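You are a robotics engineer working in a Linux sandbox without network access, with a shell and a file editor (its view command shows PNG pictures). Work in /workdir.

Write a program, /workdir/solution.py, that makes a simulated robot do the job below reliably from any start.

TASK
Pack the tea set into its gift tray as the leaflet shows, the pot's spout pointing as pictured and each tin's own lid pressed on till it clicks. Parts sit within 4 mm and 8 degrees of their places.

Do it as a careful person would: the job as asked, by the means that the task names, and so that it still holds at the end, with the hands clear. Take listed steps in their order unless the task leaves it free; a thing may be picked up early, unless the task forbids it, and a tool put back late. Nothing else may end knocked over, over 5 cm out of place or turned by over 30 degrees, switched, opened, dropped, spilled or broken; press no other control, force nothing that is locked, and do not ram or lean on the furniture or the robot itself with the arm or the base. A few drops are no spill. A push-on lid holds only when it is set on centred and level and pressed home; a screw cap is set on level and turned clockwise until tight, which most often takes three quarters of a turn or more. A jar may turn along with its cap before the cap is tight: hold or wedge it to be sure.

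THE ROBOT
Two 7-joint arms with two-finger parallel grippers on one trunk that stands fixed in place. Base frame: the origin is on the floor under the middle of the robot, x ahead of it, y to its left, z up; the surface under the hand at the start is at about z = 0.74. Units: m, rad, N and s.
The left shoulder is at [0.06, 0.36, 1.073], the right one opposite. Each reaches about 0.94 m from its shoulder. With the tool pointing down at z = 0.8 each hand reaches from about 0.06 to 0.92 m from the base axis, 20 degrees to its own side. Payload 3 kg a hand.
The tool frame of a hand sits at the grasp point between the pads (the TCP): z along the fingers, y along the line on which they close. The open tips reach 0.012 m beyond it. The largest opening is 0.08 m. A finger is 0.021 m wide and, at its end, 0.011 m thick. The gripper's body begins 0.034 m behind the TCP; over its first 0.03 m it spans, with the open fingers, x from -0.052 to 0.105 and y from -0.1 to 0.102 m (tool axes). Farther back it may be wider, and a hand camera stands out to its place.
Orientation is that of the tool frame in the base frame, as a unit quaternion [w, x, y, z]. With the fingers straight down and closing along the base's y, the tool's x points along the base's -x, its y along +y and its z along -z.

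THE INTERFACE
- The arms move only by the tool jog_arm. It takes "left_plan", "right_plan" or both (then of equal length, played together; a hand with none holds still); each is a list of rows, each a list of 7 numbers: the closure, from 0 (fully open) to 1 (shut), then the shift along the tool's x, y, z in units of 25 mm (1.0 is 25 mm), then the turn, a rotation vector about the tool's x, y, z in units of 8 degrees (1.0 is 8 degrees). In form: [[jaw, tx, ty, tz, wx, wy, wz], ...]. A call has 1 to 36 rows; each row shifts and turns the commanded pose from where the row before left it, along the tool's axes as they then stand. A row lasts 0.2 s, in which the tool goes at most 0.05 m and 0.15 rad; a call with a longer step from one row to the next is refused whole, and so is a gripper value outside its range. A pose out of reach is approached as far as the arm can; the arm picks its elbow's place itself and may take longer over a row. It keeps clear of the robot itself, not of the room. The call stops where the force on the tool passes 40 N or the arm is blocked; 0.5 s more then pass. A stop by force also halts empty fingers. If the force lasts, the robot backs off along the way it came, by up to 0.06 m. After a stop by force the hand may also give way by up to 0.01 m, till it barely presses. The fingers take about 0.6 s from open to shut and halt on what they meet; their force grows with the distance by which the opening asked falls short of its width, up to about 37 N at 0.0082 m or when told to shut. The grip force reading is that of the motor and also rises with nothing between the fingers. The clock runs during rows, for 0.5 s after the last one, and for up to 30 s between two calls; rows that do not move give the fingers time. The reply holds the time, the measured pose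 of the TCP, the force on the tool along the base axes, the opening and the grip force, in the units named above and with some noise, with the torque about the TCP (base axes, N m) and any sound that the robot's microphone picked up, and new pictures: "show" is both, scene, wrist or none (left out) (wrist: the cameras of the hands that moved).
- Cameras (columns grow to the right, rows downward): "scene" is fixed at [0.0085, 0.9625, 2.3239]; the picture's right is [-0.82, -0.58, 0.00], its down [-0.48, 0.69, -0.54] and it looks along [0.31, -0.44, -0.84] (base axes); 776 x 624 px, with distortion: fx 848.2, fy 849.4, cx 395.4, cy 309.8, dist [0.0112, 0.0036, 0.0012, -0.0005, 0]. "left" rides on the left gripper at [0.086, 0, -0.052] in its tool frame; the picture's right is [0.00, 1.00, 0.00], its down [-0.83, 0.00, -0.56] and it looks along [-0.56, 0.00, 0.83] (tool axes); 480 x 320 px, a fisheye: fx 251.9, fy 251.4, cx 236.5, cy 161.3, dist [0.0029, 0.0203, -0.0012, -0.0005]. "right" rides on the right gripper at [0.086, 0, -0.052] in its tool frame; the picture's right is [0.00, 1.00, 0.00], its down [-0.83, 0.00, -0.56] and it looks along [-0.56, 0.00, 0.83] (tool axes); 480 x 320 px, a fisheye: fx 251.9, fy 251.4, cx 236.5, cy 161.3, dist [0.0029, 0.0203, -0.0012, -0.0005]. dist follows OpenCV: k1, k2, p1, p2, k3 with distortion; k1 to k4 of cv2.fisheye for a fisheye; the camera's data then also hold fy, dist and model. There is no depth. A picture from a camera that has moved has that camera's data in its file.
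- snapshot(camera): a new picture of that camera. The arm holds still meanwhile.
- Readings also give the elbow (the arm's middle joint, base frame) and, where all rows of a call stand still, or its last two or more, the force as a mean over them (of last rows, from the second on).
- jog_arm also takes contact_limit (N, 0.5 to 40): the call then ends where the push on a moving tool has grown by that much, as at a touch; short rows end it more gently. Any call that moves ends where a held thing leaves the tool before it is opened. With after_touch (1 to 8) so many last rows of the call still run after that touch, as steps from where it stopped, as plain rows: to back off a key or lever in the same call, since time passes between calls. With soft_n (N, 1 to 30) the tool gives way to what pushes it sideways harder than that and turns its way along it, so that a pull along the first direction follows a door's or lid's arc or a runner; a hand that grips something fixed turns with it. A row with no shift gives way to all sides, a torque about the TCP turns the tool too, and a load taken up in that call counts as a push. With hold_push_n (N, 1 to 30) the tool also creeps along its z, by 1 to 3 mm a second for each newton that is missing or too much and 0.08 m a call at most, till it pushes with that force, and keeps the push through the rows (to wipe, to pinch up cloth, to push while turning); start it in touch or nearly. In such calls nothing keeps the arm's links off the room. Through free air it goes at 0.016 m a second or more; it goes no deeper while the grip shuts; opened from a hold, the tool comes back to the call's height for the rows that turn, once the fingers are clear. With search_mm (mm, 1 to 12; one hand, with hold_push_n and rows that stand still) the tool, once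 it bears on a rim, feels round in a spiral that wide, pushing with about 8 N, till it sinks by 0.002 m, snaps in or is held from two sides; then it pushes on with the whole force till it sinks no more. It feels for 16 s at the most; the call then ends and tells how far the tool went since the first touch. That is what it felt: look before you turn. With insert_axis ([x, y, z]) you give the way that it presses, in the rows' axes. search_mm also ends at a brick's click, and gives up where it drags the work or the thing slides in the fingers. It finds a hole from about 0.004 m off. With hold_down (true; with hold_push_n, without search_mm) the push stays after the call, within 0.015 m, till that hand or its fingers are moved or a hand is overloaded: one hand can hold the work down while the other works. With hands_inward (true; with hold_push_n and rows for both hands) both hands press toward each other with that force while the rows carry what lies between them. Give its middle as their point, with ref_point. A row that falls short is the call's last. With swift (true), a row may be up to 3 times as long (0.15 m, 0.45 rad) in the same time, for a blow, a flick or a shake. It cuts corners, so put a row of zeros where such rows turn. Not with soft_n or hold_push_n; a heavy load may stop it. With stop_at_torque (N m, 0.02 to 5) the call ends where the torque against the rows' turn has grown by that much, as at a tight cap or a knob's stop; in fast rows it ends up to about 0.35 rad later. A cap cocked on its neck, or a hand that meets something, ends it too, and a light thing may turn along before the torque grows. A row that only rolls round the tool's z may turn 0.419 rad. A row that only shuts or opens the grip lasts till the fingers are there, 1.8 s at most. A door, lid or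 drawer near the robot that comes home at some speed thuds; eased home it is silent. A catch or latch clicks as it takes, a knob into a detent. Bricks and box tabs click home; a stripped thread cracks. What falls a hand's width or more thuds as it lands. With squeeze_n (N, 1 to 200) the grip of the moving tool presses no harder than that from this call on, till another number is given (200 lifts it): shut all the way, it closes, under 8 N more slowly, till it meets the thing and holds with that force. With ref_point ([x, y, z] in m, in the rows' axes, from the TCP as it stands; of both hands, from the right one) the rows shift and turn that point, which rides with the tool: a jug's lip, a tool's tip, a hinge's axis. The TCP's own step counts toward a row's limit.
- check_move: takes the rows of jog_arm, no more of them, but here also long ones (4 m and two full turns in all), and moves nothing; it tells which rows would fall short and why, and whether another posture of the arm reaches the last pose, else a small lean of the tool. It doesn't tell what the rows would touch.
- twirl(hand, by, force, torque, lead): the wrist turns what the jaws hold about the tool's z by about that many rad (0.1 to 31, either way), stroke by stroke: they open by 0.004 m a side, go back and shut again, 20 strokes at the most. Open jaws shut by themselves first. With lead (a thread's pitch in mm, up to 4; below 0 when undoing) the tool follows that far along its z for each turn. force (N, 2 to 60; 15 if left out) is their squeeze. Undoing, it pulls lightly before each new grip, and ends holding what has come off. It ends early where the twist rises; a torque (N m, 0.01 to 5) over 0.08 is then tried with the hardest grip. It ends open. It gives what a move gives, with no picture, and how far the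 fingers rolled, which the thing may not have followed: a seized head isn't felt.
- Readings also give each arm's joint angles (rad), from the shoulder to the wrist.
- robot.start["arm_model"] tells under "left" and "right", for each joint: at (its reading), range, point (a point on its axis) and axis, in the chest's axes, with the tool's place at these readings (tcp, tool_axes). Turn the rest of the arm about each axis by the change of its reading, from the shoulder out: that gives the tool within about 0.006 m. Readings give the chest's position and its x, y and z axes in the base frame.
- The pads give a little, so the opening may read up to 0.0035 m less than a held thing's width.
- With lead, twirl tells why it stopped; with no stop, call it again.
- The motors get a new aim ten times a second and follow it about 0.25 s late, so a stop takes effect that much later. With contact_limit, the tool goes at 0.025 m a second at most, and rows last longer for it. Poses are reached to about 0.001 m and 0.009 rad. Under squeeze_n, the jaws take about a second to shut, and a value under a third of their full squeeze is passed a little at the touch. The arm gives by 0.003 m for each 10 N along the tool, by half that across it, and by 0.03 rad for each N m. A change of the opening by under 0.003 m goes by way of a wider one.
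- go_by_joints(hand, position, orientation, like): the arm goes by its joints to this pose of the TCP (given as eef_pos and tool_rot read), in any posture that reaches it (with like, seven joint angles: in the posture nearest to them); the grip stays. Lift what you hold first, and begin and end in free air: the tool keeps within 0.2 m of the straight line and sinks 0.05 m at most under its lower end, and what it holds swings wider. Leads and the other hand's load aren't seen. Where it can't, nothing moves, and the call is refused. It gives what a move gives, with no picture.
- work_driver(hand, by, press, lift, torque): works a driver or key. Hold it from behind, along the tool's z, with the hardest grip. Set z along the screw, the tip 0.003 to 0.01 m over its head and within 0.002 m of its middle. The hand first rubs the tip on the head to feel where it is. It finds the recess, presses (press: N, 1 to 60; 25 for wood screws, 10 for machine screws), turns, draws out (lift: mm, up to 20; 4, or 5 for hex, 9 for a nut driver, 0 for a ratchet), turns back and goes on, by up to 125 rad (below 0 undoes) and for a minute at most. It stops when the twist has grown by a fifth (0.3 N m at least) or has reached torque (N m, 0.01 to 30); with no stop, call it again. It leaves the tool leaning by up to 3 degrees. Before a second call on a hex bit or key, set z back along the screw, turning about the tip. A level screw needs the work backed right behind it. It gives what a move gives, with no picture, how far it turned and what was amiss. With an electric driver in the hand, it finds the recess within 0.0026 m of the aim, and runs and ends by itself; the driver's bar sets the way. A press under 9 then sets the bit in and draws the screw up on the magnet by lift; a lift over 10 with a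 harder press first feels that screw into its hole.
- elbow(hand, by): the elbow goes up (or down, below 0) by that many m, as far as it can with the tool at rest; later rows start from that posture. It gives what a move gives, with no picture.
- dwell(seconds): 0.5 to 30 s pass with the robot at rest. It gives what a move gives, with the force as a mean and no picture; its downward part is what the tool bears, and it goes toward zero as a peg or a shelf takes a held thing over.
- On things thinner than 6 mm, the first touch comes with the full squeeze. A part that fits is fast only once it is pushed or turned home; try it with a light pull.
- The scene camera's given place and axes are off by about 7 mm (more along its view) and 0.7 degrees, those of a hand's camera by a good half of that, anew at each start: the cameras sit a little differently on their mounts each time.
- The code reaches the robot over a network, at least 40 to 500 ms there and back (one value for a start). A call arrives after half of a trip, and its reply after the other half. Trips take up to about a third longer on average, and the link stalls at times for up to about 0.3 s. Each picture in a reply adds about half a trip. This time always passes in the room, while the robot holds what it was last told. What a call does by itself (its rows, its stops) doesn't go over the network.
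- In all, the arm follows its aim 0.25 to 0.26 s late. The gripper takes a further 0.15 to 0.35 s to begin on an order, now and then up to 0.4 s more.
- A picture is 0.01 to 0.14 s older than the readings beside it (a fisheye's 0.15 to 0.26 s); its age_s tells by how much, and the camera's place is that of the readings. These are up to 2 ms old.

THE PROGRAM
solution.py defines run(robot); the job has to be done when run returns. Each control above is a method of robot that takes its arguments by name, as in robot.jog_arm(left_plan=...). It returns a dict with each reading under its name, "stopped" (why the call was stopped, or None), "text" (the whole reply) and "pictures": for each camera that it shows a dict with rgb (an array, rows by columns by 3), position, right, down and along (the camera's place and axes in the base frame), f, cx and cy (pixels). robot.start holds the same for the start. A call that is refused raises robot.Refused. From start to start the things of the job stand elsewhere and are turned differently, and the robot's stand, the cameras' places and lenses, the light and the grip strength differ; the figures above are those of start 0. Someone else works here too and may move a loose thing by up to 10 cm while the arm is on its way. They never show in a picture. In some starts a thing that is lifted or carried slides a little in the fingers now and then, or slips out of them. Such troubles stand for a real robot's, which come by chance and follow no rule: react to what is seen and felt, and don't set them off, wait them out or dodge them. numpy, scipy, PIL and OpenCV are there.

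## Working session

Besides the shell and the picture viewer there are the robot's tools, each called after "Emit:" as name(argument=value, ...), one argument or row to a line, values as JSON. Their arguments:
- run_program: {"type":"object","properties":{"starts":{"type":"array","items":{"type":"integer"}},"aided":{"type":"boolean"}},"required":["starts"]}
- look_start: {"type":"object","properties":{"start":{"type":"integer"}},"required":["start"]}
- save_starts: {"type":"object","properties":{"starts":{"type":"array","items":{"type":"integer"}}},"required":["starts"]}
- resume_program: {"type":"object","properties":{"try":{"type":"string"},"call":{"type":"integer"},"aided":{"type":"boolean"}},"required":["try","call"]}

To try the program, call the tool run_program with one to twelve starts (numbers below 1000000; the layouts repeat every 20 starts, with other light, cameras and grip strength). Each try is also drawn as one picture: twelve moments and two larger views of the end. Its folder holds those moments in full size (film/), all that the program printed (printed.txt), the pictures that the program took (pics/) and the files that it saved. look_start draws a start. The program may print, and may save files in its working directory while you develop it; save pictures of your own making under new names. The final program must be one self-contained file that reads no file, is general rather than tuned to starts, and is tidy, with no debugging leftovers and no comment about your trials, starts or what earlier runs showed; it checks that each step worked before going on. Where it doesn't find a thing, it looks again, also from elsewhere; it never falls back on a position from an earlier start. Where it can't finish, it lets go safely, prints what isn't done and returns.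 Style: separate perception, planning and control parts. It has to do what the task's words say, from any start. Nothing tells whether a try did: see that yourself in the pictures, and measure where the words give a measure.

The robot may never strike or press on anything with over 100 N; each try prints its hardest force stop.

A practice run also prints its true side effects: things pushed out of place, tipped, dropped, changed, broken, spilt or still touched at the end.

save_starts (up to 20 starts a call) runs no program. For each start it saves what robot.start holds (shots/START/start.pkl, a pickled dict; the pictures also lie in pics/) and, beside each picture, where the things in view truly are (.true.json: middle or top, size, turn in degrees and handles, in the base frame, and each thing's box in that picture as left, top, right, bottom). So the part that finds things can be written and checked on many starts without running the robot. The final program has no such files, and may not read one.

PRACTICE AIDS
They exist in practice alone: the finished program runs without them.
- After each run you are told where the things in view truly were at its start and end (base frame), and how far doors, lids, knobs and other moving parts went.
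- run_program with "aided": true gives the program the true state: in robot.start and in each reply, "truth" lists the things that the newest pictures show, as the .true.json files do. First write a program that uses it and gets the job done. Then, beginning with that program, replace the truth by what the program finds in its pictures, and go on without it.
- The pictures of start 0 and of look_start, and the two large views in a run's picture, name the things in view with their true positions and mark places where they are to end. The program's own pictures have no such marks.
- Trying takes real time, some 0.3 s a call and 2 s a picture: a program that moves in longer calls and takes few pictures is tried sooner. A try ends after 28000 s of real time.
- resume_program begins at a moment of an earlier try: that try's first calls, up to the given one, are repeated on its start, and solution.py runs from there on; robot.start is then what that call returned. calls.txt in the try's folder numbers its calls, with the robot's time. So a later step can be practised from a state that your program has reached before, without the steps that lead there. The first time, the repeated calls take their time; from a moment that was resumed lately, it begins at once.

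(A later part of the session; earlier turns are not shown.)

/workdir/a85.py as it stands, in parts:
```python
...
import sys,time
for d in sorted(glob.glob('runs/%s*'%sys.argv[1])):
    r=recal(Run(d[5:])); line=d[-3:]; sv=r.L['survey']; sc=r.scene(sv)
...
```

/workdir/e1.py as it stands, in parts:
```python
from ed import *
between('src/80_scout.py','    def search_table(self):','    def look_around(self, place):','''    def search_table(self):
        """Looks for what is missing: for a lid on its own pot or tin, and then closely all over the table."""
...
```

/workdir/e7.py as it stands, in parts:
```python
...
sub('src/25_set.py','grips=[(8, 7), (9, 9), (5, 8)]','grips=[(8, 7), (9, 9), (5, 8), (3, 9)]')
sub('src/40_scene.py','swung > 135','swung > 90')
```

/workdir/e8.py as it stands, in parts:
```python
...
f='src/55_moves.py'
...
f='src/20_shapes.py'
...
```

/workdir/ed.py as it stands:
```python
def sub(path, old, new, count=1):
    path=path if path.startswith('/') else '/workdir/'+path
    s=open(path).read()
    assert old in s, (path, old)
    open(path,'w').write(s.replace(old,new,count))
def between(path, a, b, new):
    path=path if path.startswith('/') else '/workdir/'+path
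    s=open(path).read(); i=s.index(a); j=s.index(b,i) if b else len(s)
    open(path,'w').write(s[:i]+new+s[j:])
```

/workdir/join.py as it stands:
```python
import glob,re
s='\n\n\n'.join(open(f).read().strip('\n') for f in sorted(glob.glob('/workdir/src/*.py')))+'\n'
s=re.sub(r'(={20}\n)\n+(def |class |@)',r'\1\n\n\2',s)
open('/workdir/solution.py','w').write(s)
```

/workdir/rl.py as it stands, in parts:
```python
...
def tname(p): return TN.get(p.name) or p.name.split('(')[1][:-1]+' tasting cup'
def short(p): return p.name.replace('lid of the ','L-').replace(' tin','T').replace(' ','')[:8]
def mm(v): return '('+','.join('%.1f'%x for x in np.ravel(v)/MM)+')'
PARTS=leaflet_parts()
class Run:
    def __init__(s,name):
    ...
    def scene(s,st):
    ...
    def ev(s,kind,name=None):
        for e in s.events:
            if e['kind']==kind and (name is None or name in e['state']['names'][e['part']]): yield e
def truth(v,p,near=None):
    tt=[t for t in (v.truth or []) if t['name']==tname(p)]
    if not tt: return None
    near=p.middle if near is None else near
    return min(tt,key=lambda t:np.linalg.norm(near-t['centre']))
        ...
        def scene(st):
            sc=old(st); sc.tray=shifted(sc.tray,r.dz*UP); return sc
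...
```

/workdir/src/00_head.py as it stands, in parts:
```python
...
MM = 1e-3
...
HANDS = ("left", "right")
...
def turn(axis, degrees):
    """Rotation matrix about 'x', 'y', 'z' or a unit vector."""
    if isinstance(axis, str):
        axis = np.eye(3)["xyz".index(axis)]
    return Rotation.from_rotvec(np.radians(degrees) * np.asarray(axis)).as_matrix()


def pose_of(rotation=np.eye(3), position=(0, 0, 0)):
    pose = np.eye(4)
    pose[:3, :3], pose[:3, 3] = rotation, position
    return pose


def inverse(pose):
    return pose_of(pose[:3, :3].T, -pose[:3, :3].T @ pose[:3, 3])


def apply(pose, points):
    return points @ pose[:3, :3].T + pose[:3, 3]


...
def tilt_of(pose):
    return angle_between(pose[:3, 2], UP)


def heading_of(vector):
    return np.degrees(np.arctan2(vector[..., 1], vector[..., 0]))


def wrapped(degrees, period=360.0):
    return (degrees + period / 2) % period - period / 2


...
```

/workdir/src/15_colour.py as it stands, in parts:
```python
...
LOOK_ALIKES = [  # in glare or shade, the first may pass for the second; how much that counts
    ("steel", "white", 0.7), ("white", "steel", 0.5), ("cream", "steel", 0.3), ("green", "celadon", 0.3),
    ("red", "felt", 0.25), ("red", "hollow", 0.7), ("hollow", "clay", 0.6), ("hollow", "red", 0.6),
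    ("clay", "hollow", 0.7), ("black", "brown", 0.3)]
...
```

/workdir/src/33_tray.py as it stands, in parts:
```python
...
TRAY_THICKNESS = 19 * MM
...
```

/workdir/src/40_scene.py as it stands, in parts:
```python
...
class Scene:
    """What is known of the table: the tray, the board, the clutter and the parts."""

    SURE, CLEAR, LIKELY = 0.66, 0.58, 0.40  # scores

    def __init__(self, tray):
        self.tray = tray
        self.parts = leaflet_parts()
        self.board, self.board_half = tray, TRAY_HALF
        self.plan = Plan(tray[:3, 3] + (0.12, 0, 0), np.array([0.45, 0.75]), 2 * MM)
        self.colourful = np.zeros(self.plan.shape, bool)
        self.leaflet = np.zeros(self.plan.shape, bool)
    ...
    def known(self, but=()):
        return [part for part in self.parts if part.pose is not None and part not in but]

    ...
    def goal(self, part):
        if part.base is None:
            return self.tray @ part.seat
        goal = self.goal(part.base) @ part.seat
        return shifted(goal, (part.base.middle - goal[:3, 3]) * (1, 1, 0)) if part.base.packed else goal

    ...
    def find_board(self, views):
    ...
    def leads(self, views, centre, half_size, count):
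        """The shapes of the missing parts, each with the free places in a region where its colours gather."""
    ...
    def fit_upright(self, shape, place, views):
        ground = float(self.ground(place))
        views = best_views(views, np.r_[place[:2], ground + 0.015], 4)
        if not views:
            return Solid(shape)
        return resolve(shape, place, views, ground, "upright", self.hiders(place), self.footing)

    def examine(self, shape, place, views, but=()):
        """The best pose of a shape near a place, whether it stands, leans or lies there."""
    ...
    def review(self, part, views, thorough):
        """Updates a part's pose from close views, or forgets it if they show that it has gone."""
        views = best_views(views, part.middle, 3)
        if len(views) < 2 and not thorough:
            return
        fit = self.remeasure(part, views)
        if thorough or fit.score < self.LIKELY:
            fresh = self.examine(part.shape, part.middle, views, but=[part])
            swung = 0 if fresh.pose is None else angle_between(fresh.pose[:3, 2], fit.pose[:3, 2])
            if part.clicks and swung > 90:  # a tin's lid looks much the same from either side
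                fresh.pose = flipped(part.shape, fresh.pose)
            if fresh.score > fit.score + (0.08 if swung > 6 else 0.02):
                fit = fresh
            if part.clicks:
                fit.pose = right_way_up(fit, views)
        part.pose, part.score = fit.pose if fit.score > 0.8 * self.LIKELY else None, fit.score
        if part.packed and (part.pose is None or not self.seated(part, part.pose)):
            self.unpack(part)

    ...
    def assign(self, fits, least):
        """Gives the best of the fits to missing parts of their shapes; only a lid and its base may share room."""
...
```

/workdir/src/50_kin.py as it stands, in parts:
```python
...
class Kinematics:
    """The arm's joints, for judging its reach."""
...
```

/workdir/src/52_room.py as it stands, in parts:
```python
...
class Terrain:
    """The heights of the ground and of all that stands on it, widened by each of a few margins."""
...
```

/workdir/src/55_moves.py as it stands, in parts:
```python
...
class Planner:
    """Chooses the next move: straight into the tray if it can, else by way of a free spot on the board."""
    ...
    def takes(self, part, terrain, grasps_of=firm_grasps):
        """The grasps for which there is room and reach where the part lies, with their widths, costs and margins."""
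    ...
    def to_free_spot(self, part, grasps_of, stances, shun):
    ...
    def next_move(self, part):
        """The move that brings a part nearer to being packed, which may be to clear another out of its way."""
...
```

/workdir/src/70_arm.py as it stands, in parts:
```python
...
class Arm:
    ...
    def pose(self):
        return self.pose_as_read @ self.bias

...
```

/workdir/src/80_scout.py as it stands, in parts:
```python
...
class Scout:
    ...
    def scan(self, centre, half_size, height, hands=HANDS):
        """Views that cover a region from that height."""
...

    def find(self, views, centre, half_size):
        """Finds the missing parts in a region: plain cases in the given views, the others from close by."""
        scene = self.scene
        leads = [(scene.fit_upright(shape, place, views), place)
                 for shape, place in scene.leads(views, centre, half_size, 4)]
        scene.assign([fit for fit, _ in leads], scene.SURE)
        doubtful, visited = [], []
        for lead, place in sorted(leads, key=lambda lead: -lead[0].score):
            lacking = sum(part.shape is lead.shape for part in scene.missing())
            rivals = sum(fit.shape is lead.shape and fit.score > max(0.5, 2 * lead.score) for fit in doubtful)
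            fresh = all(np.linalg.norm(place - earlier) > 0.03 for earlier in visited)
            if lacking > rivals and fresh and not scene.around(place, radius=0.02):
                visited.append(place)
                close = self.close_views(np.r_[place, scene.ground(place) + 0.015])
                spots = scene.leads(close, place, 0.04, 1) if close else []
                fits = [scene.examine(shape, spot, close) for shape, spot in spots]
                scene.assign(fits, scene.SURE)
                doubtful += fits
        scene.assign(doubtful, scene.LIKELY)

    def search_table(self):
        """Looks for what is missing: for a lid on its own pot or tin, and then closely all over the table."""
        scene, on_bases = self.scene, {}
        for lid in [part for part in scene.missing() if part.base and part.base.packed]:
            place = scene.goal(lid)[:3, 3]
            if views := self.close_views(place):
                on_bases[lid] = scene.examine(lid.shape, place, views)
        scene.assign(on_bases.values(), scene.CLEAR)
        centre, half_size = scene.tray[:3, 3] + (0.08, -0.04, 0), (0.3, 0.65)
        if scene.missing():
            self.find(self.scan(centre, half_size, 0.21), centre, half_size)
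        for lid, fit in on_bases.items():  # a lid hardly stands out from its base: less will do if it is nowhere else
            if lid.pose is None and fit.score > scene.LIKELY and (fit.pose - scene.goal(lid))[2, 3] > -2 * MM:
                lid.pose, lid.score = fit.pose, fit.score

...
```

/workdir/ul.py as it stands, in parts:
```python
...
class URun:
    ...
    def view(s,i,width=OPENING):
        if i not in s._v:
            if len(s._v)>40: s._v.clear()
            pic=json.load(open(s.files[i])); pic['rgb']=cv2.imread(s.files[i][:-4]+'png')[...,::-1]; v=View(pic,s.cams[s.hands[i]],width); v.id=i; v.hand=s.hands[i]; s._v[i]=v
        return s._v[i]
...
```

View /workdir/v/a.png

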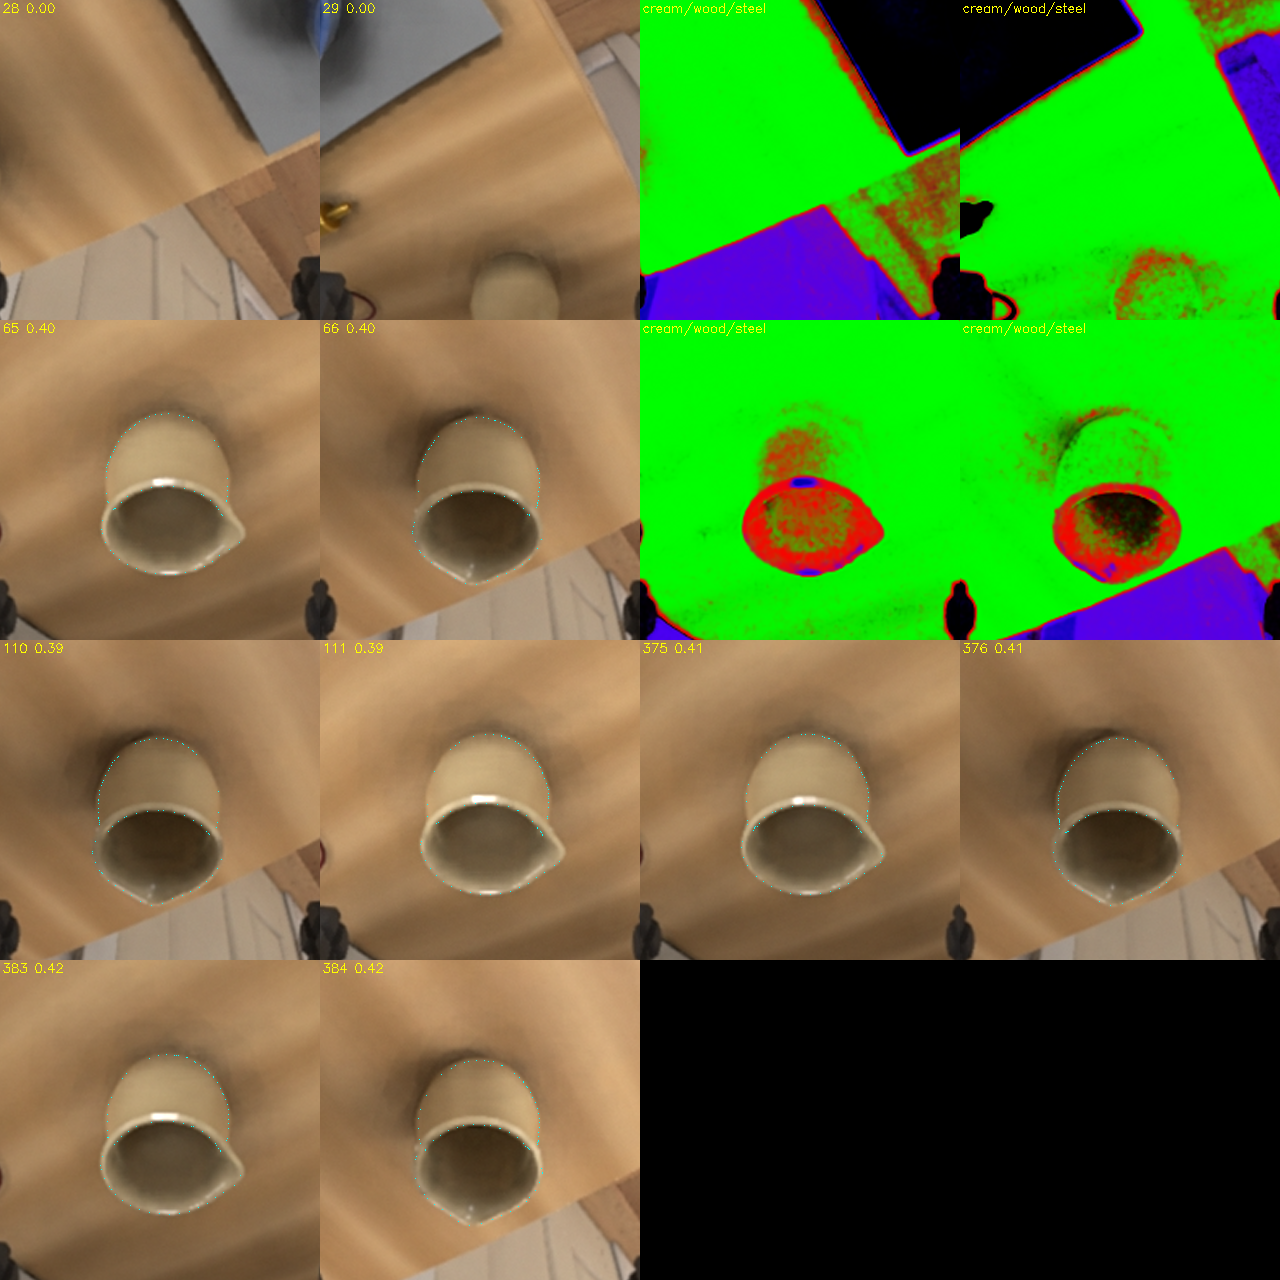

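```bash
cd /workdir && sed -n 30,127p src/35_fit.py; cat > a106.py <<'E'
from rl import *
from collections import defaultdict
F=defaultdict(list); Tr=defaultdict(list)
for d in sorted(glob.glob('runs/01[5-9]*')):
    try: r=Run(d[5:])
    except Exception: continue
    for e in r.ev('examine'):
        if e['pose'] is None: continue
        name=e['state']['names'][e['part']]; p=next(q for q in PARTS if q.name==name); tr=r.L['views'][e['views'][0]]['truth']
        if not tr or name=='lid of the black tin': continue
        m=apply(e['pose'],p.shape.centre); tt=[t for t in tr if t['name']==tname(p) and np.linalg.norm(m-t['centre'])<.012]
        other=[t['name'] for t in tr if np.linalg.norm((m-t['centre'])[:2])<.02]
        k=tname(p)
        if tt: Tr[k].append((round(e['score'],2),d[5:8]+d[-3:],round(float(m[2]),3)))
        else: F[k].append((round(e['score'],2),d[5:8]+d[-3:],bool(e['but']),other))
for k in Tr:
    print(k,'| true n',len(Tr[k]),'lowest',[float(x[0]) for x in sorted(Tr[k])[:6]],'| false n',len(F[k]),[(float(a),b,int(c),[o[-9:] for o in d]) for a,b,c,d in sorted(F[k])[::-1][:6]])
E
python a106.py
```

```text
            near[near] = self.shape.blocks(points[near] + margin * unit(aside[near]), eye)
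        return near


def best_of(fits):
    return max(fits, key=lambda fit: fit.score)


def placed(shape, rotation, middle):
    return pose_of(rotation, middle - rotation @ shape.centre)


def best_views(views, point, count):
    """The views that show the surroundings of a point most closely, steeply and wholly."""
    ring = point + 0.018 * radial(np.arange(0, 360, 45))
    merits = [view.sees(view.project(ring)).mean() ** 2 * max(unit(view.eye - point)[2], 0)
              / np.linalg.norm(view.eye - point) for view in views]
    return [views[i] for i in np.argsort(merits)[::-1][:count] if merits[i] > 0.4]


class Contour:
    """A shape's contour in one view, with the edges that the picture shows within reach (m) of it."""

    def __init__(self, shape, pose, view, reach, others=(), most=160):
        points, directions, materials = shape.outline(apply(inverse(pose), view.eye))
        points, directions = apply(pose, points), directions @ pose[:3, :3].T
        pixels, normals, scale = view.across(points, directions)
        seen = view.sees(pixels) & view.sees(pixels + 3 * normals) & ~hidden(points, view.eye, others)
        self.visible = seen.mean() if len(seen) else 0.0
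        seen = np.flatnonzero(seen)[::1 + seen.sum() // most]
        self.points, self.directions, self.scale = points[seen], directions[seen], scale[seen]
        self.pixels, self.normals, self.materials = pixels[seen], normals[seen], materials[seen]
        self.reach = max(2.0, reach * view.focal[0] / np.linalg.norm(view.eye - apply(pose, shape.centre)))
        self.offsets, self.strength = self._edges(view) if len(seen) else (np.zeros(0), np.zeros(0))

    def _edges(self, view):
        change, steps = profiles(view.balanced, self.pixels, self.normals, self.reach)
        grey = change.mean(-1)
        contrast = np.sqrt(grey ** 2 + 4 * ((change - grey[..., None]) ** 2).sum(-1))
        contrast = contrast / (sample(view.balanced, self.pixels).mean(-1, keepdims=True) + 0.25)
        line = self.pixels[:, None] + np.arange(steps[0] - 2.5, steps[-1] + 2.6, 0.5)[:, None] * self.normals[:, None]
        share = view.share(self.materials, line)
        belonging = ndimage.uniform_filter1d(0.25 + share[:, :-10] * (1 - 0.5 * share[:, 10:]), 7, axis=1)
        return edge_offsets(contrast / (contrast + 0.4) * belonging, steps, self.reach)

    def matches(self):
        """For each point, how surely (0 to 1) there is an edge right at it, but for a small shift of the view."""
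        shift = robust_step(self.normals, self.offsets, self.strength, 1.0, np.eye(2) * (1 + self.strength.sum() / 8))
        misses = (self.offsets - self.normals @ shift) / (0.45 * self.reach)
        return np.minimum(self.strength / 0.2, 1) * np.exp(-0.5 * misses ** 2)


def spread(shifts, turns, shift_axes=np.eye(3), turn_axes=np.eye(3)):
    """The stiffness of a prior with those spreads: shifts (mm) along some axes and turns (degrees) about others."""
    return block_diag(shift_axes * np.multiply(shifts, MM) ** -2 @ shift_axes.T,
                      turn_axes * np.radians(turns) ** -2 @ turn_axes.T)


def leeway(shape, pose, shifts, tilts, axes=np.eye(3), spin=7):
    """The prior for a part that may have shifted along the axes and tilted, and spun if its contour can show it."""
    own = swing(axes[:, 2], np.copysign(1, axes[:, 2] @ pose[:3, 2]) * pose[:3, 2]) @ axes
    return spread(shifts, np.r_[np.broadcast_to(tilts, 2), spin if shape.shows_spin else 0.7], axes, own)


def fit_shape(shape, pose, views, reaches, prior, others):
    """Moves a shape till its contours lie on the pictures' edges; the prior ties it to where it starts.

    The arm's own errors shift each view by a pixel or so, and light and shade make a thing look a little
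    larger or smaller than it is. Both are allowed for.
    """
    expected = pose
    slack = np.diag(np.r_[(0.15 * MM) ** -2, np.full(2 * len(views), 1.5)])
    for reach in reaches:
        pivot = apply(pose, shape.centre)
        contours = [Contour(shape, pose, view, reach * MM, others) for view in views]
        rows = np.concatenate([c.scale[:, None] * np.c_[c.directions, np.cross(c.points - pivot, c.directions),
                                                        np.ones(len(c.points))] for c in contours])
        rows = np.c_[rows, block_diag(*[c.normals for c in contours])]
        offsets = np.concatenate([c.offsets for c in contours])
        weights = np.concatenate([c.strength * 150 * c.visible / max(len(c.strength), 1) for c in contours])
        tolerance = np.concatenate([np.full(len(c.offsets), c.reach / 3) for c in contours])
        back = np.r_[apply(expected, shape.centre) - pivot,
                     Rotation.from_matrix(expected[:3, :3] @ pose[:3, :3].T).as_rotvec()]
        stiffness = block_diag(prior + spread(reach, 4 * reach), slack)
        step = robust_step(rows, offsets, weights, tolerance, stiffness, np.r_[prior @ back, 0 * slack[0]])
        pose = nudged(pose, step[:6], pivot)
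    return pose


def fringe(shape, pose, view):
    """Points just outside a shape's silhouette, and the material inside each."""
    eye = apply(inverse(pose), view.eye)
    points, directions, materials = shape.outline(eye)
    points = (points + 4 * MM * directions)[::3]
    outside = ~shape.blocks(points + 2 * shape.reach * unit(points - eye), eye)
    return apply(pose, points[outside]), materials[::3][outside]


clay tortoise | true n 119 lowest [0.55, 0.55, 0.55, 0.6, 0.6, 0.61] | false n 0 []
small red tin | true n 119 lowest [0.42, 0.42, 0.44, 0.44, 0.44, 0.46] | false n 27 [(0.23, '015317', 0, []), (0.22, '018617', 0, []), (0.22, '016417', 0, []), (0.21, '017501', 0, []), (0.2, '016417', 0, []), (0.19, '019629', 0, ['black tin'])]
small green tin | true n 121 lowest [0.27, 0.47, 0.5, 0.51, 0.51, 0.52] | false n 21 [(0.32, '017518', 0, ['sting cup']), (0.3, '019622', 0, ['sting cup']), (0.27, '018618', 0, ['sting cup']), (0.26, '015302', 0, ['sting cup']), (0.19, '019629', 0, ['black tin']), (0.19, '016409', 0, ['black tin'])]
small black tin | true n 122 lowest [0.24, 0.26, 0.32, 0.43, 0.44, 0.44] | false n 28 [(0.24, '018618', 0, ['sting cup']), (0.23, '019632', 0, ['green tin']), (0.21, '019629', 0, ['l red tin']), (0.21, '018618', 0, ['sting cup']), (0.21, '016409', 0, ['l red tin']), (0.2, '019625', 0, ['l red tin'])]
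blue tasting cup | true n 123 lowest [0.58, 0.61, 0.63, 0.63, 0.63, 0.64] | false n 0 []
small clay pot | true n 101 lowest [0.48, 0.51, 0.53, 0.55, 0.56, 0.57] | false n 0 []
small clay pot lid | true n 84 lowest [0.38, 0.39, 0.43, 0.45, 0.47, 0.47] | false n 38 [(0.34, '019625', 0, [' clay pot', 'y pot lid']), (0.32, '019625', 0, [' clay pot', 'y pot lid']), (0.3, '019625', 0, [' clay pot', 'y pot lid']), (0.3, '019625', 0, [' clay pot', 'y pot lid']), (0.3, '019625', 0, [' clay pot', 'y pot lid']), (0.29, '019625', 0, [' clay pot', 'y pot lid'])]
cream sharing jug | true n 78 lowest [0.47, 0.54, 0.56, 0.56, 0.57, 0.6] | false n 8 [(0.21, '017512', 0, ['l red tin']), (0.2, '018600', 0, ['black tin']), (0.2, '015313', 0, ['black tin']), (0.2, '015312', 0, ['l red tin']), (0.19, '017518', 0, []), (0.19, '016400', 0, ['black tin'])]
red tin lid | true n 69 lowest [0.76, 0.77, 0.81, 0.83, 0.84, 0.85] | false n 6 [(0.39, '019626', 0, ['l red tin']), (0.38, '019622', 0, ['l red tin']), (0.36, '015302', 0, ['l red tin']), (0.35, '018611', 0, ['l red tin']), (0.34, '017506', 0, ['l red tin']), (0.24, '017508', 1, ['d tin lid'])]
green tin lid | true n 58 lowest [0.44, 0.7, 0.71, 0.72, 0.87, 0.87] | false n 43 [(0.67, '018613', 0, ['green tin']), (0.64, '016413', 0, ['green tin']), (0.64, '015313', 0, ['green tin']), (0.57, '015313', 0, ['green tin']), (0.56, '018613', 0, ['green tin']), (0.56, '016413', 0, ['green tin'])]
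bamboo leaf scoop | true n 211 lowest [0.54, 0.55, 0.55, 0.56, 0.56, 0.57] | false n 6 [(0.58, '017514', 0, []), (0.39, '018615', 1, []), (0.3, '019634', 1, []), (0.27, '018607', 1, []), (0.27, '017514', 0, []), (0.17, '017514', 0, [])]
green tasting cup | true n 127 lowest [0.56, 0.57, 0.58, 0.59, 0.6, 0.62] | false n 9 [(0.24, '015309', 0, []), (0.23, '018607', 0, []), (0.21, '017501', 0, []), (0.21, '017501', 0, []), (0.21, '017501', 0, []), (0.21, '015309', 0, [])]
white tasting cup | true n 109 lowest [0.57, 0.58, 0.62, 0.62, 0.7, 0.77] | false n 6 [(0.29, '017514', 0, ['black tin']), (0.28, '019634', 0, ['black tin']), (0.27, '017514', 0, ['green tin']), (0.26, '019634', 0, ['green tin']), (0.23, '017514', 0, ['l red tin']), (0.22, '019634', 0, ['l red tin'])]
```

```bash
cd /workdir && cat > a107.py <<'E'
from ul import *
import rl,sys
base=list(LOOK_ALIKES)
for w in map(float,sys.argv[1:]):
    rl.LOOK_ALIKES[:]=base+[("cream","wood",w)]
    r=URun('022_start700'); jug=next(p for p in PARTS if p.name=='jug'); sc=Scene(r.tray); sc.find_board([r.view(i) for i in range(20)]); out=[]
    for ids,pl in (((28,29),(.749,.534)),((65,66),(.835,.497)),((110,111),(.835,.497)),((383,384),(.835,.497)),((65,66),(.88,.47)),((65,66),(.79,.45)),((28,29),(.715,.53))):
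        V=[r.view(i) for i in ids]; f=sc.examine(jug.shape,np.array(pl),V); out.append('%.2f'%f.score+('' if f.pose is None or f.score<.3 else mm(f.middle)+'y%.0f'%heading_of(f.pose[:3,0])))
    V=[r.view(i) for i in range(45,65)]
    for p in sc.parts:
        if p.name!='jug': p.pose=sc.goal(p)
    L=sc.leads(V,sc.tray[:3,3]+(.08,-.04,0),(.3,.65),6)
    print(w,*out,'\n  leads',[(pl.round(2).tolist(),round(float(sc.fit_upright(s,pl,V).score),2)) for s,pl in L],flush=True)
    out=[]
    for d in sorted(glob.glob('runs/01[89]*'))[::2]:
        r=Run(d[5:])
        e=next(e for e in r.ev('review','jug') if e['kw'].get('thorough')); sc=r.scene(e['state']); p=sc.parts[e['part']]; V=[r.view(i) for i in e['views']]; sc.review(p,V,True); t=truth(V[0],p)
        out.append('%.2f/%.1f/%.0f'%(p.score,np.linalg.norm((p.middle-t['centre'])[:2])/MM,wrapped(heading_of(p.pose[:3,0])-t['yaw'])))
    print('  ',*out,flush=True)
E
(python a107.py 0 0.15 > o0.txt & python a107.py 0.25 0.4 > o1.txt; wait); cat o0.txt o1.txt
```

```text
0.0 0.00 0.40(837.0,498.6,767.7)y-131 0.39(837.2,498.8,767.5)y-132 0.42(837.1,498.9,767.7)y-132 0.16 0.00 0.00 
  leads [([0.29, 0.15], 0.0), ([0.3, 0.24], 0.0), ([0.3, 0.04], 0.0), ([0.83, 0.5], 0.36), ([0.54, -0.29], 0.0), ([0.3, 0.36], 0.0)]
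   0.57/0.3/-2 0.77/0.8/-1 0.76/1.2/-1 0.82/0.3/1 0.77/0.5/3 0.79/0.9/-2 0.76/0.8/-1 0.74/1.0/0 0.76/0.9/4 0.60/0.3/4
0.15 0.00 0.43(836.9,498.7,767.7)y-132 0.42(837.1,498.9,767.6)y-131 0.45(837.1,498.9,767.7)y-133 0.18 0.00 0.00 
  leads [([0.3, 0.04], 0.0), ([0.29, 0.16], 0.0), ([0.3, 0.24], 0.0), ([0.83, 0.5], 0.41), ([0.3, 0.36], 0.0), ([0.43, -0.29], 0.0)]
   0.57/0.3/-2 0.68/0.7/-1 0.73/1.1/-0 0.81/0.2/1 0.76/0.9/3 0.79/0.9/-2 0.75/0.8/-1 0.74/1.0/1 0.75/1.0/2 0.61/0.3/4
0.25 0.00 0.45(836.9,498.6,767.7)y-132 0.44(837.1,498.9,767.6)y-132 0.48(837.1,498.9,767.7)y-133 0.19 0.18 0.00 
  leads [([0.3, 0.04], 0.0), ([0.3, 0.24], 0.0), ([0.29, 0.16], 0.0), ([0.43, -0.29], 0.0), ([0.3, 0.36], 0.0), ([0.83, 0.5], 0.43)]
   0.56/0.3/-2 0.68/0.7/-1 0.67/0.6/4 0.81/0.2/1 0.77/0.5/2 0.79/0.9/-2 0.75/0.8/-1 0.74/1.1/1 0.75/0.9/4 0.60/0.2/-1
0.4 0.19 0.44(836.9,498.7,767.6)y-132 0.45(837.0,498.9,767.6)y-131 0.46(837.1,498.9,767.7)y-133 0.20 0.21 0.17 
  leads [([0.3, 0.04], 0.0), ([0.43, -0.29], 0.0), ([0.43, -0.35], 0.0), ([0.3, 0.24], 0.0), ([0.3, 0.16], 0.0), ([0.47, -0.39], 0.0)]
   0.55/0.6/-3 0.73/0.7/-1 0.72/1.2/-0 0.81/0.2/1 0.77/0.5/3 0.79/0.9/-2 0.73/0.8/-1 0.73/1.1/1 0.75/0.9/2 0.60/0.4/-6
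```

```bash
cd /workdir && python - <<'E'
from ed import *
sub('src/40_scene.py','SURE, CLEAR, LIKELY = 0.66, 0.58, 0.40  # scores','SURE, CLEAR, LIKELY, FAINT = 0.66, 0.58, 0.40, 0.32  # scores')
sub('src/40_scene.py','fit.score > 0.8 * self.LIKELY else None','fit.score > self.FAINT else None')
sub('src/80_scout.py','def find(self, views, centre, half_size):','def find(self, views, centre, half_size, thorough=False):')
sub('src/80_scout.py','scene.leads(views, centre, half_size, 4)]','scene.leads(views, centre, half_size, 8 if thorough else 4)]')
sub('src/80_scout.py','scene.assign(doubtful, scene.LIKELY)','scene.assign(doubtful, scene.FAINT if thorough else scene.LIKELY)')
sub('src/80_scout.py','self.find(self.scan(centre, half_size, 0.21), centre, half_size)','self.find(self.scan(centre, half_size, 0.21), centre, half_size, thorough=True)')
E
cat > endview.py <<'E'
"""last close views of the tray (the program's own check) of each run, side by side"""
import sys,glob,os,cv2,numpy as np
rows=[]
for d in sorted(glob.glob('runs/%s*'%sys.argv[1]))[int(sys.argv[2]):int(sys.argv[3])]:
    F=sorted(glob.glob(d+'/pics/*.png'),key=lambda f:int(os.path.basename(f).split('_')[0]))
    ims=[cv2.imread(f) for f in (F[-6],F[-3])]
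    s=cv2.imread(sorted(glob.glob(d+'/film/*.png'))[-1]); ims.append(cv2.resize(s,(int(320*s.shape[1]/s.shape[0]),320)))
    im=np.hstack(ims); cv2.putText(im,d[-3:],(4,18),0,.7,(0,255,255),2); rows.append(im)
w=max(r.shape[1] for r in rows); cv2.imwrite('v/a.png',np.vstack([np.pad(r,((0,0),(0,w-r.shape[1]),(0,0))) for r in rows]))
E
python endview.py 022 0 5; cp v/a.png v/b.png; python endview.py 022 5 10
```

```text
(no output)
```

View /workdir/v/b.png

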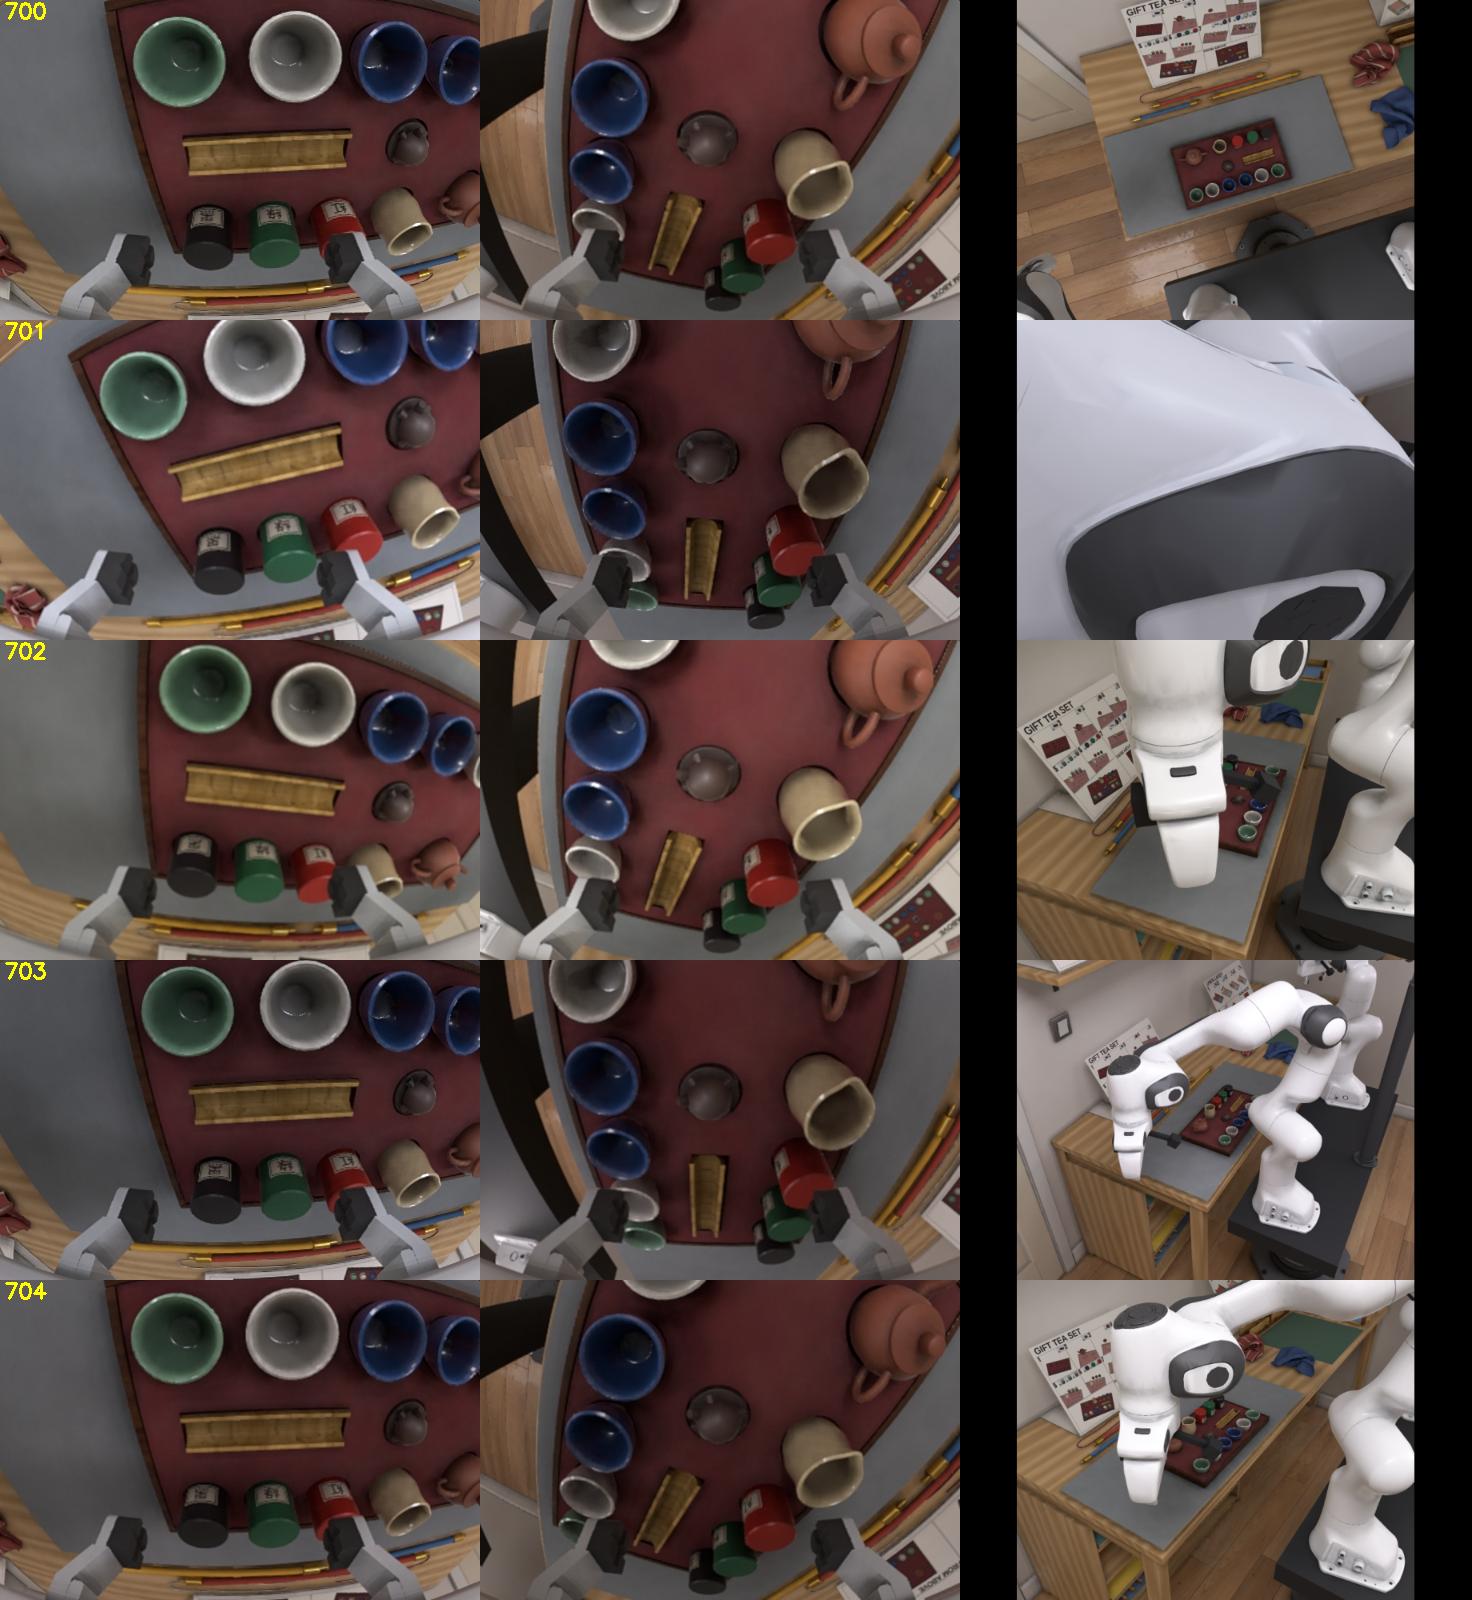

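View /workdir/v/a.png

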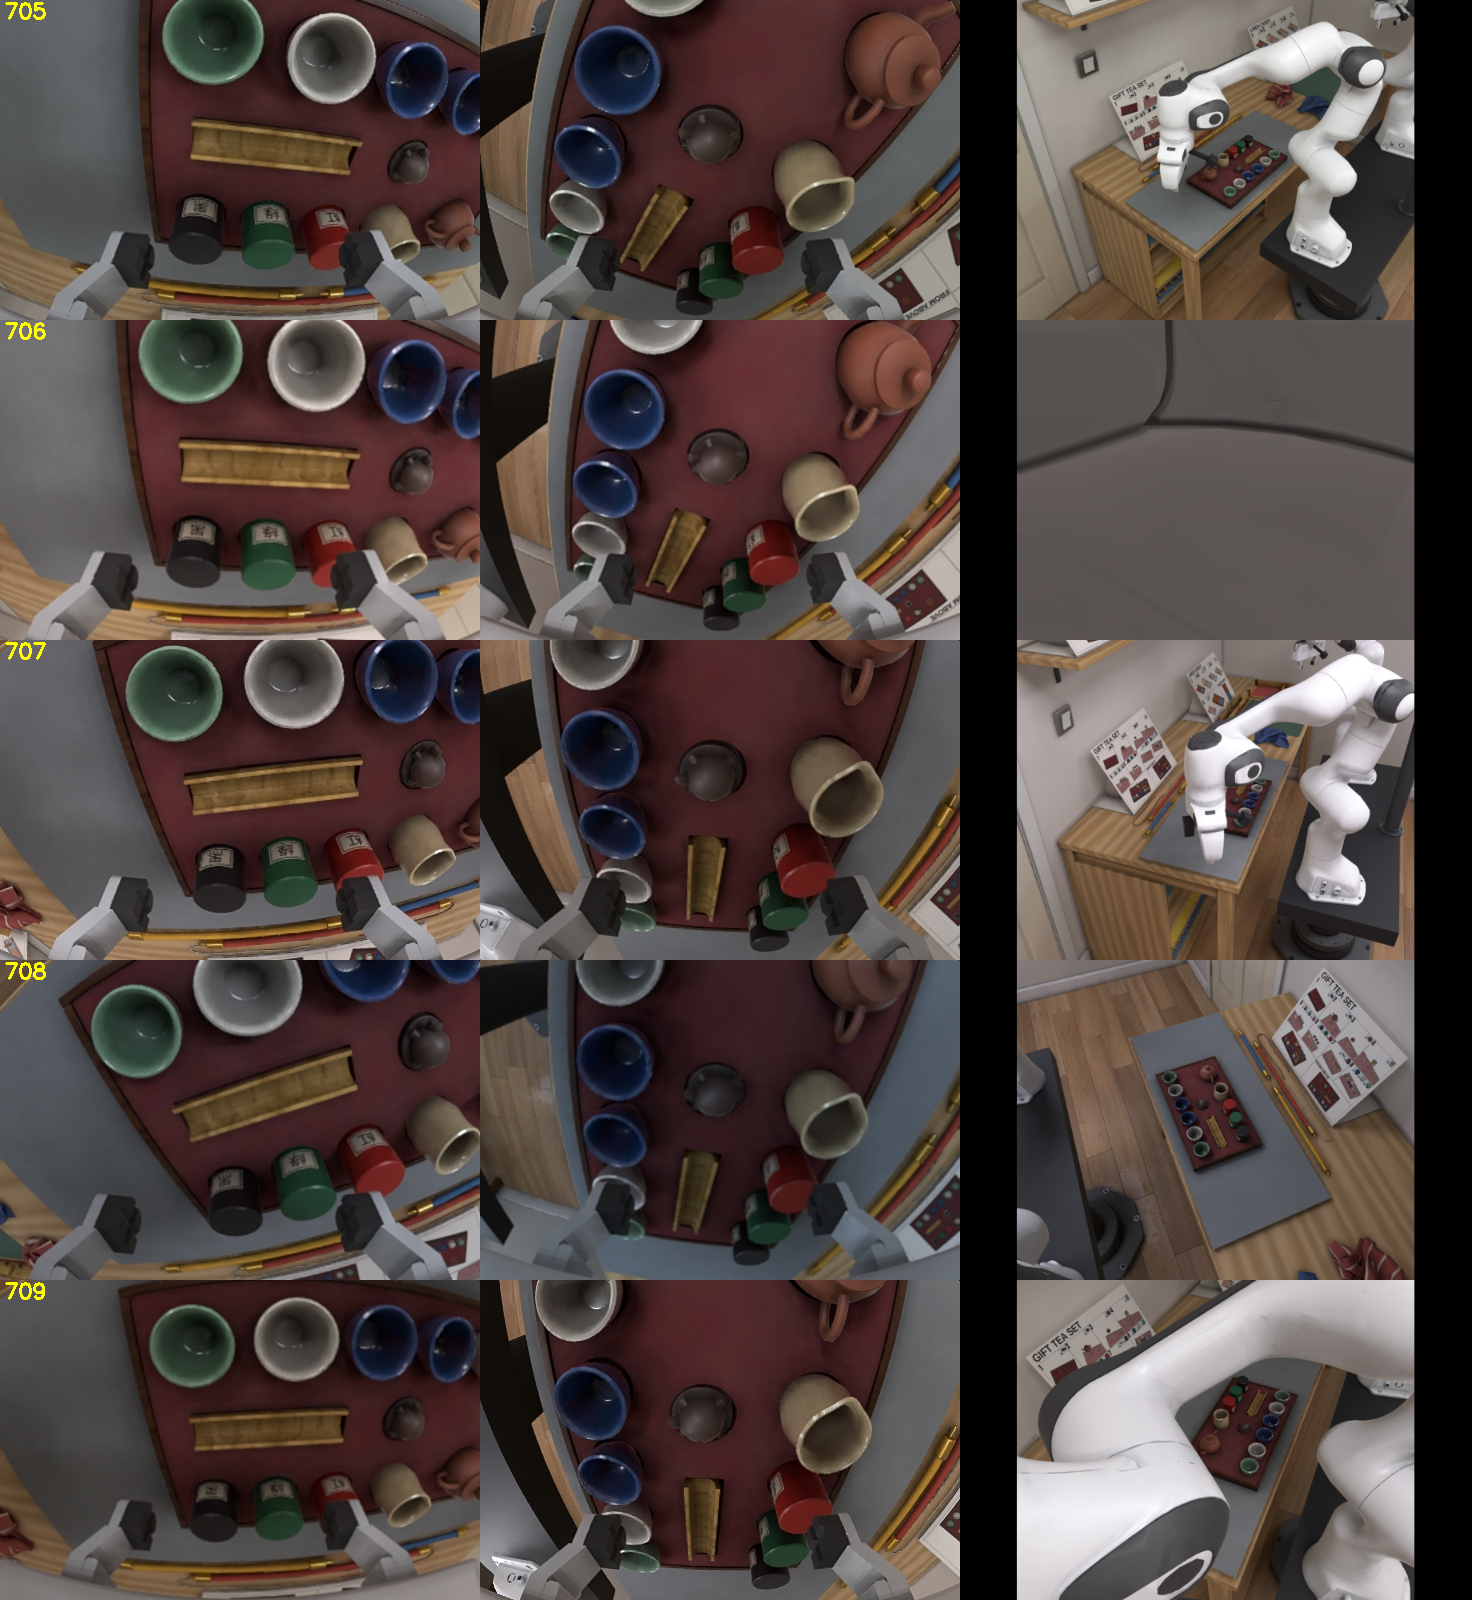

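```bash
cd /workdir && cat > a108.py <<'E'
from rl import *
import rl,time
r=Run('019_start634'); e=list(r.ev('review','scoop'))[-1]; sc=r.scene(e['state']); p=sc.parts[e['part']]
pl=Planner(sc,{h:Kinematics(r.L['start'],h) for h in HANDS})
print('tipping',p.shape.tipping)
for where,(x,y,z) in dict(board=(.3,.05,-TRAY_THICKNESS),tray=(.1,-.003,0),left=(-.3,.05,-TRAY_THICKNESS)).items():
  for yaw in (0,60):
    if where=='tray' and yaw: continue
    p.pose=sc.tray@pose_of(turn('z',yaw)@turn('x',180),(x,y,z+p.shape.height))
    T=Terrain(sc,sc.known([p]))
    for g in (firm_grasps,pinches):
        G,w,c,room=pl.takes(p,T,g); t=p.pose@G if len(G) else []
        print(where,yaw,g.__name__,len(G),sorted({round(float(np.sign(a[2,0])*(180-tilt_of(a)))) for a in t}))
        for lean in (60,70,76,82):
            m=pl.to_free_spot(p,g,[(turn('y',s*lean),0) for s in (1,-1)],())
            if m:
                a,b=p.pose@inverse(m.held),m.target@inverse(m.held); print('   lean',lean,m.hand,[round(float(np.sign(q[2,0])*(180-tilt_of(q)))) for q in(a,b)],'tcp h %.0f'%((b[2,3]-sc.board_top)/MM),mm(inverse(m.held)[:3,3])); break
    m=pl.next_move(p); print('  now:',m and (m.final,round(tilt_of(m.target))))
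E
timeout 500 python a108.py
```

```text
tipping 33.3916758476144
board 0 firm_grasps 10 [-10, -5, 0, 5, 10]
board 0 pinches 83 [-26, -24, -16, -12, 0, 12, 16, 24, 26, 36, 37]
  now: (False, 180)
board 60 firm_grasps 10 [-10, -5, 0, 5, 10]
board 60 pinches 87 [-26, -24, -16, -12, 0, 12, 16, 24, 26, 36, 37]
  now: (False, 180)
tray 0 firm_grasps 10 [-10, -5, 0, 5, 10]
tray 0 pinches 54 [-24, -16, -12, 0, 12, 16, 24, 26]
  now: (False, 180)
left 0 firm_grasps 10 [-10, -5, 0, 5, 10]
left 0 pinches 76 [-26, -24, -16, -12, 0, 12, 16, 24, 26, 36, 37]
  now: (False, 180)
left 60 firm_grasps 7 [-10, -5, 0, 5, 10]
left 60 pinches 47 [-26, -24, -16, -12, 0, 12, 16, 24, 26, 36, 37]
  now: (False, 180)
```

```bash
cd /workdir && cat build.sh && ls src && diff -r src src_bak10; wc -l solution.py; cmp solution.py final_v1.py && echo same
```

```text
#!/bin/bash
# build.sh [dev]  -> solution.py
cd /workdir; python join.py; [ "$1" = dev ] && cat dev_tail.py >> solution.py; [ -n "$2" ] && cat $2 >> solution.py
python -c "exec(open('/workdir/solution.py').read(),{'__name__':'s'})" && wc -l solution.py
00_head.py
15_colour.py
20_shapes.py
25_set.py
30_view.py
33_tray.py
35_fit.py
37_leaflet.py
40_scene.py
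50_kin.py
52_room.py
55_moves.py
70_arm.py
80_scout.py
85_job.py
diff -r src/40_scene.py src_bak10/40_scene.py
22c22
<     SURE, CLEAR, LIKELY, FAINT = 0.66, 0.58, 0.40, 0.32  # scores
---
>     SURE, CLEAR, LIKELY = 0.66, 0.58, 0.40  # scores
242c242
<         part.pose, part.score = fit.pose if fit.score > self.FAINT else None, fit.score
---
>         part.pose, part.score = fit.pose if fit.score > 0.8 * self.LIKELY else None, fit.score
diff -r src/80_scout.py src_bak10/80_scout.py
95c95
<     def find(self, views, centre, half_size, thorough=False):
---
>     def find(self, views, centre, half_size):
99c99
<                  for shape, place in scene.leads(views, centre, half_size, 8 if thorough else 4)]
---
>                  for shape, place in scene.leads(views, centre, half_size, 4)]
113c113
<         scene.assign(doubtful, scene.FAINT if thorough else scene.LIKELY)
---
>         scene.assign(doubtful, scene.LIKELY)
125c125
<             self.find(self.scan(centre, half_size, 0.21), centre, half_size, thorough=True)
---
>             self.find(self.scan(centre, half_size, 0.21), centre, half_size)
2632 solution.py
same
```

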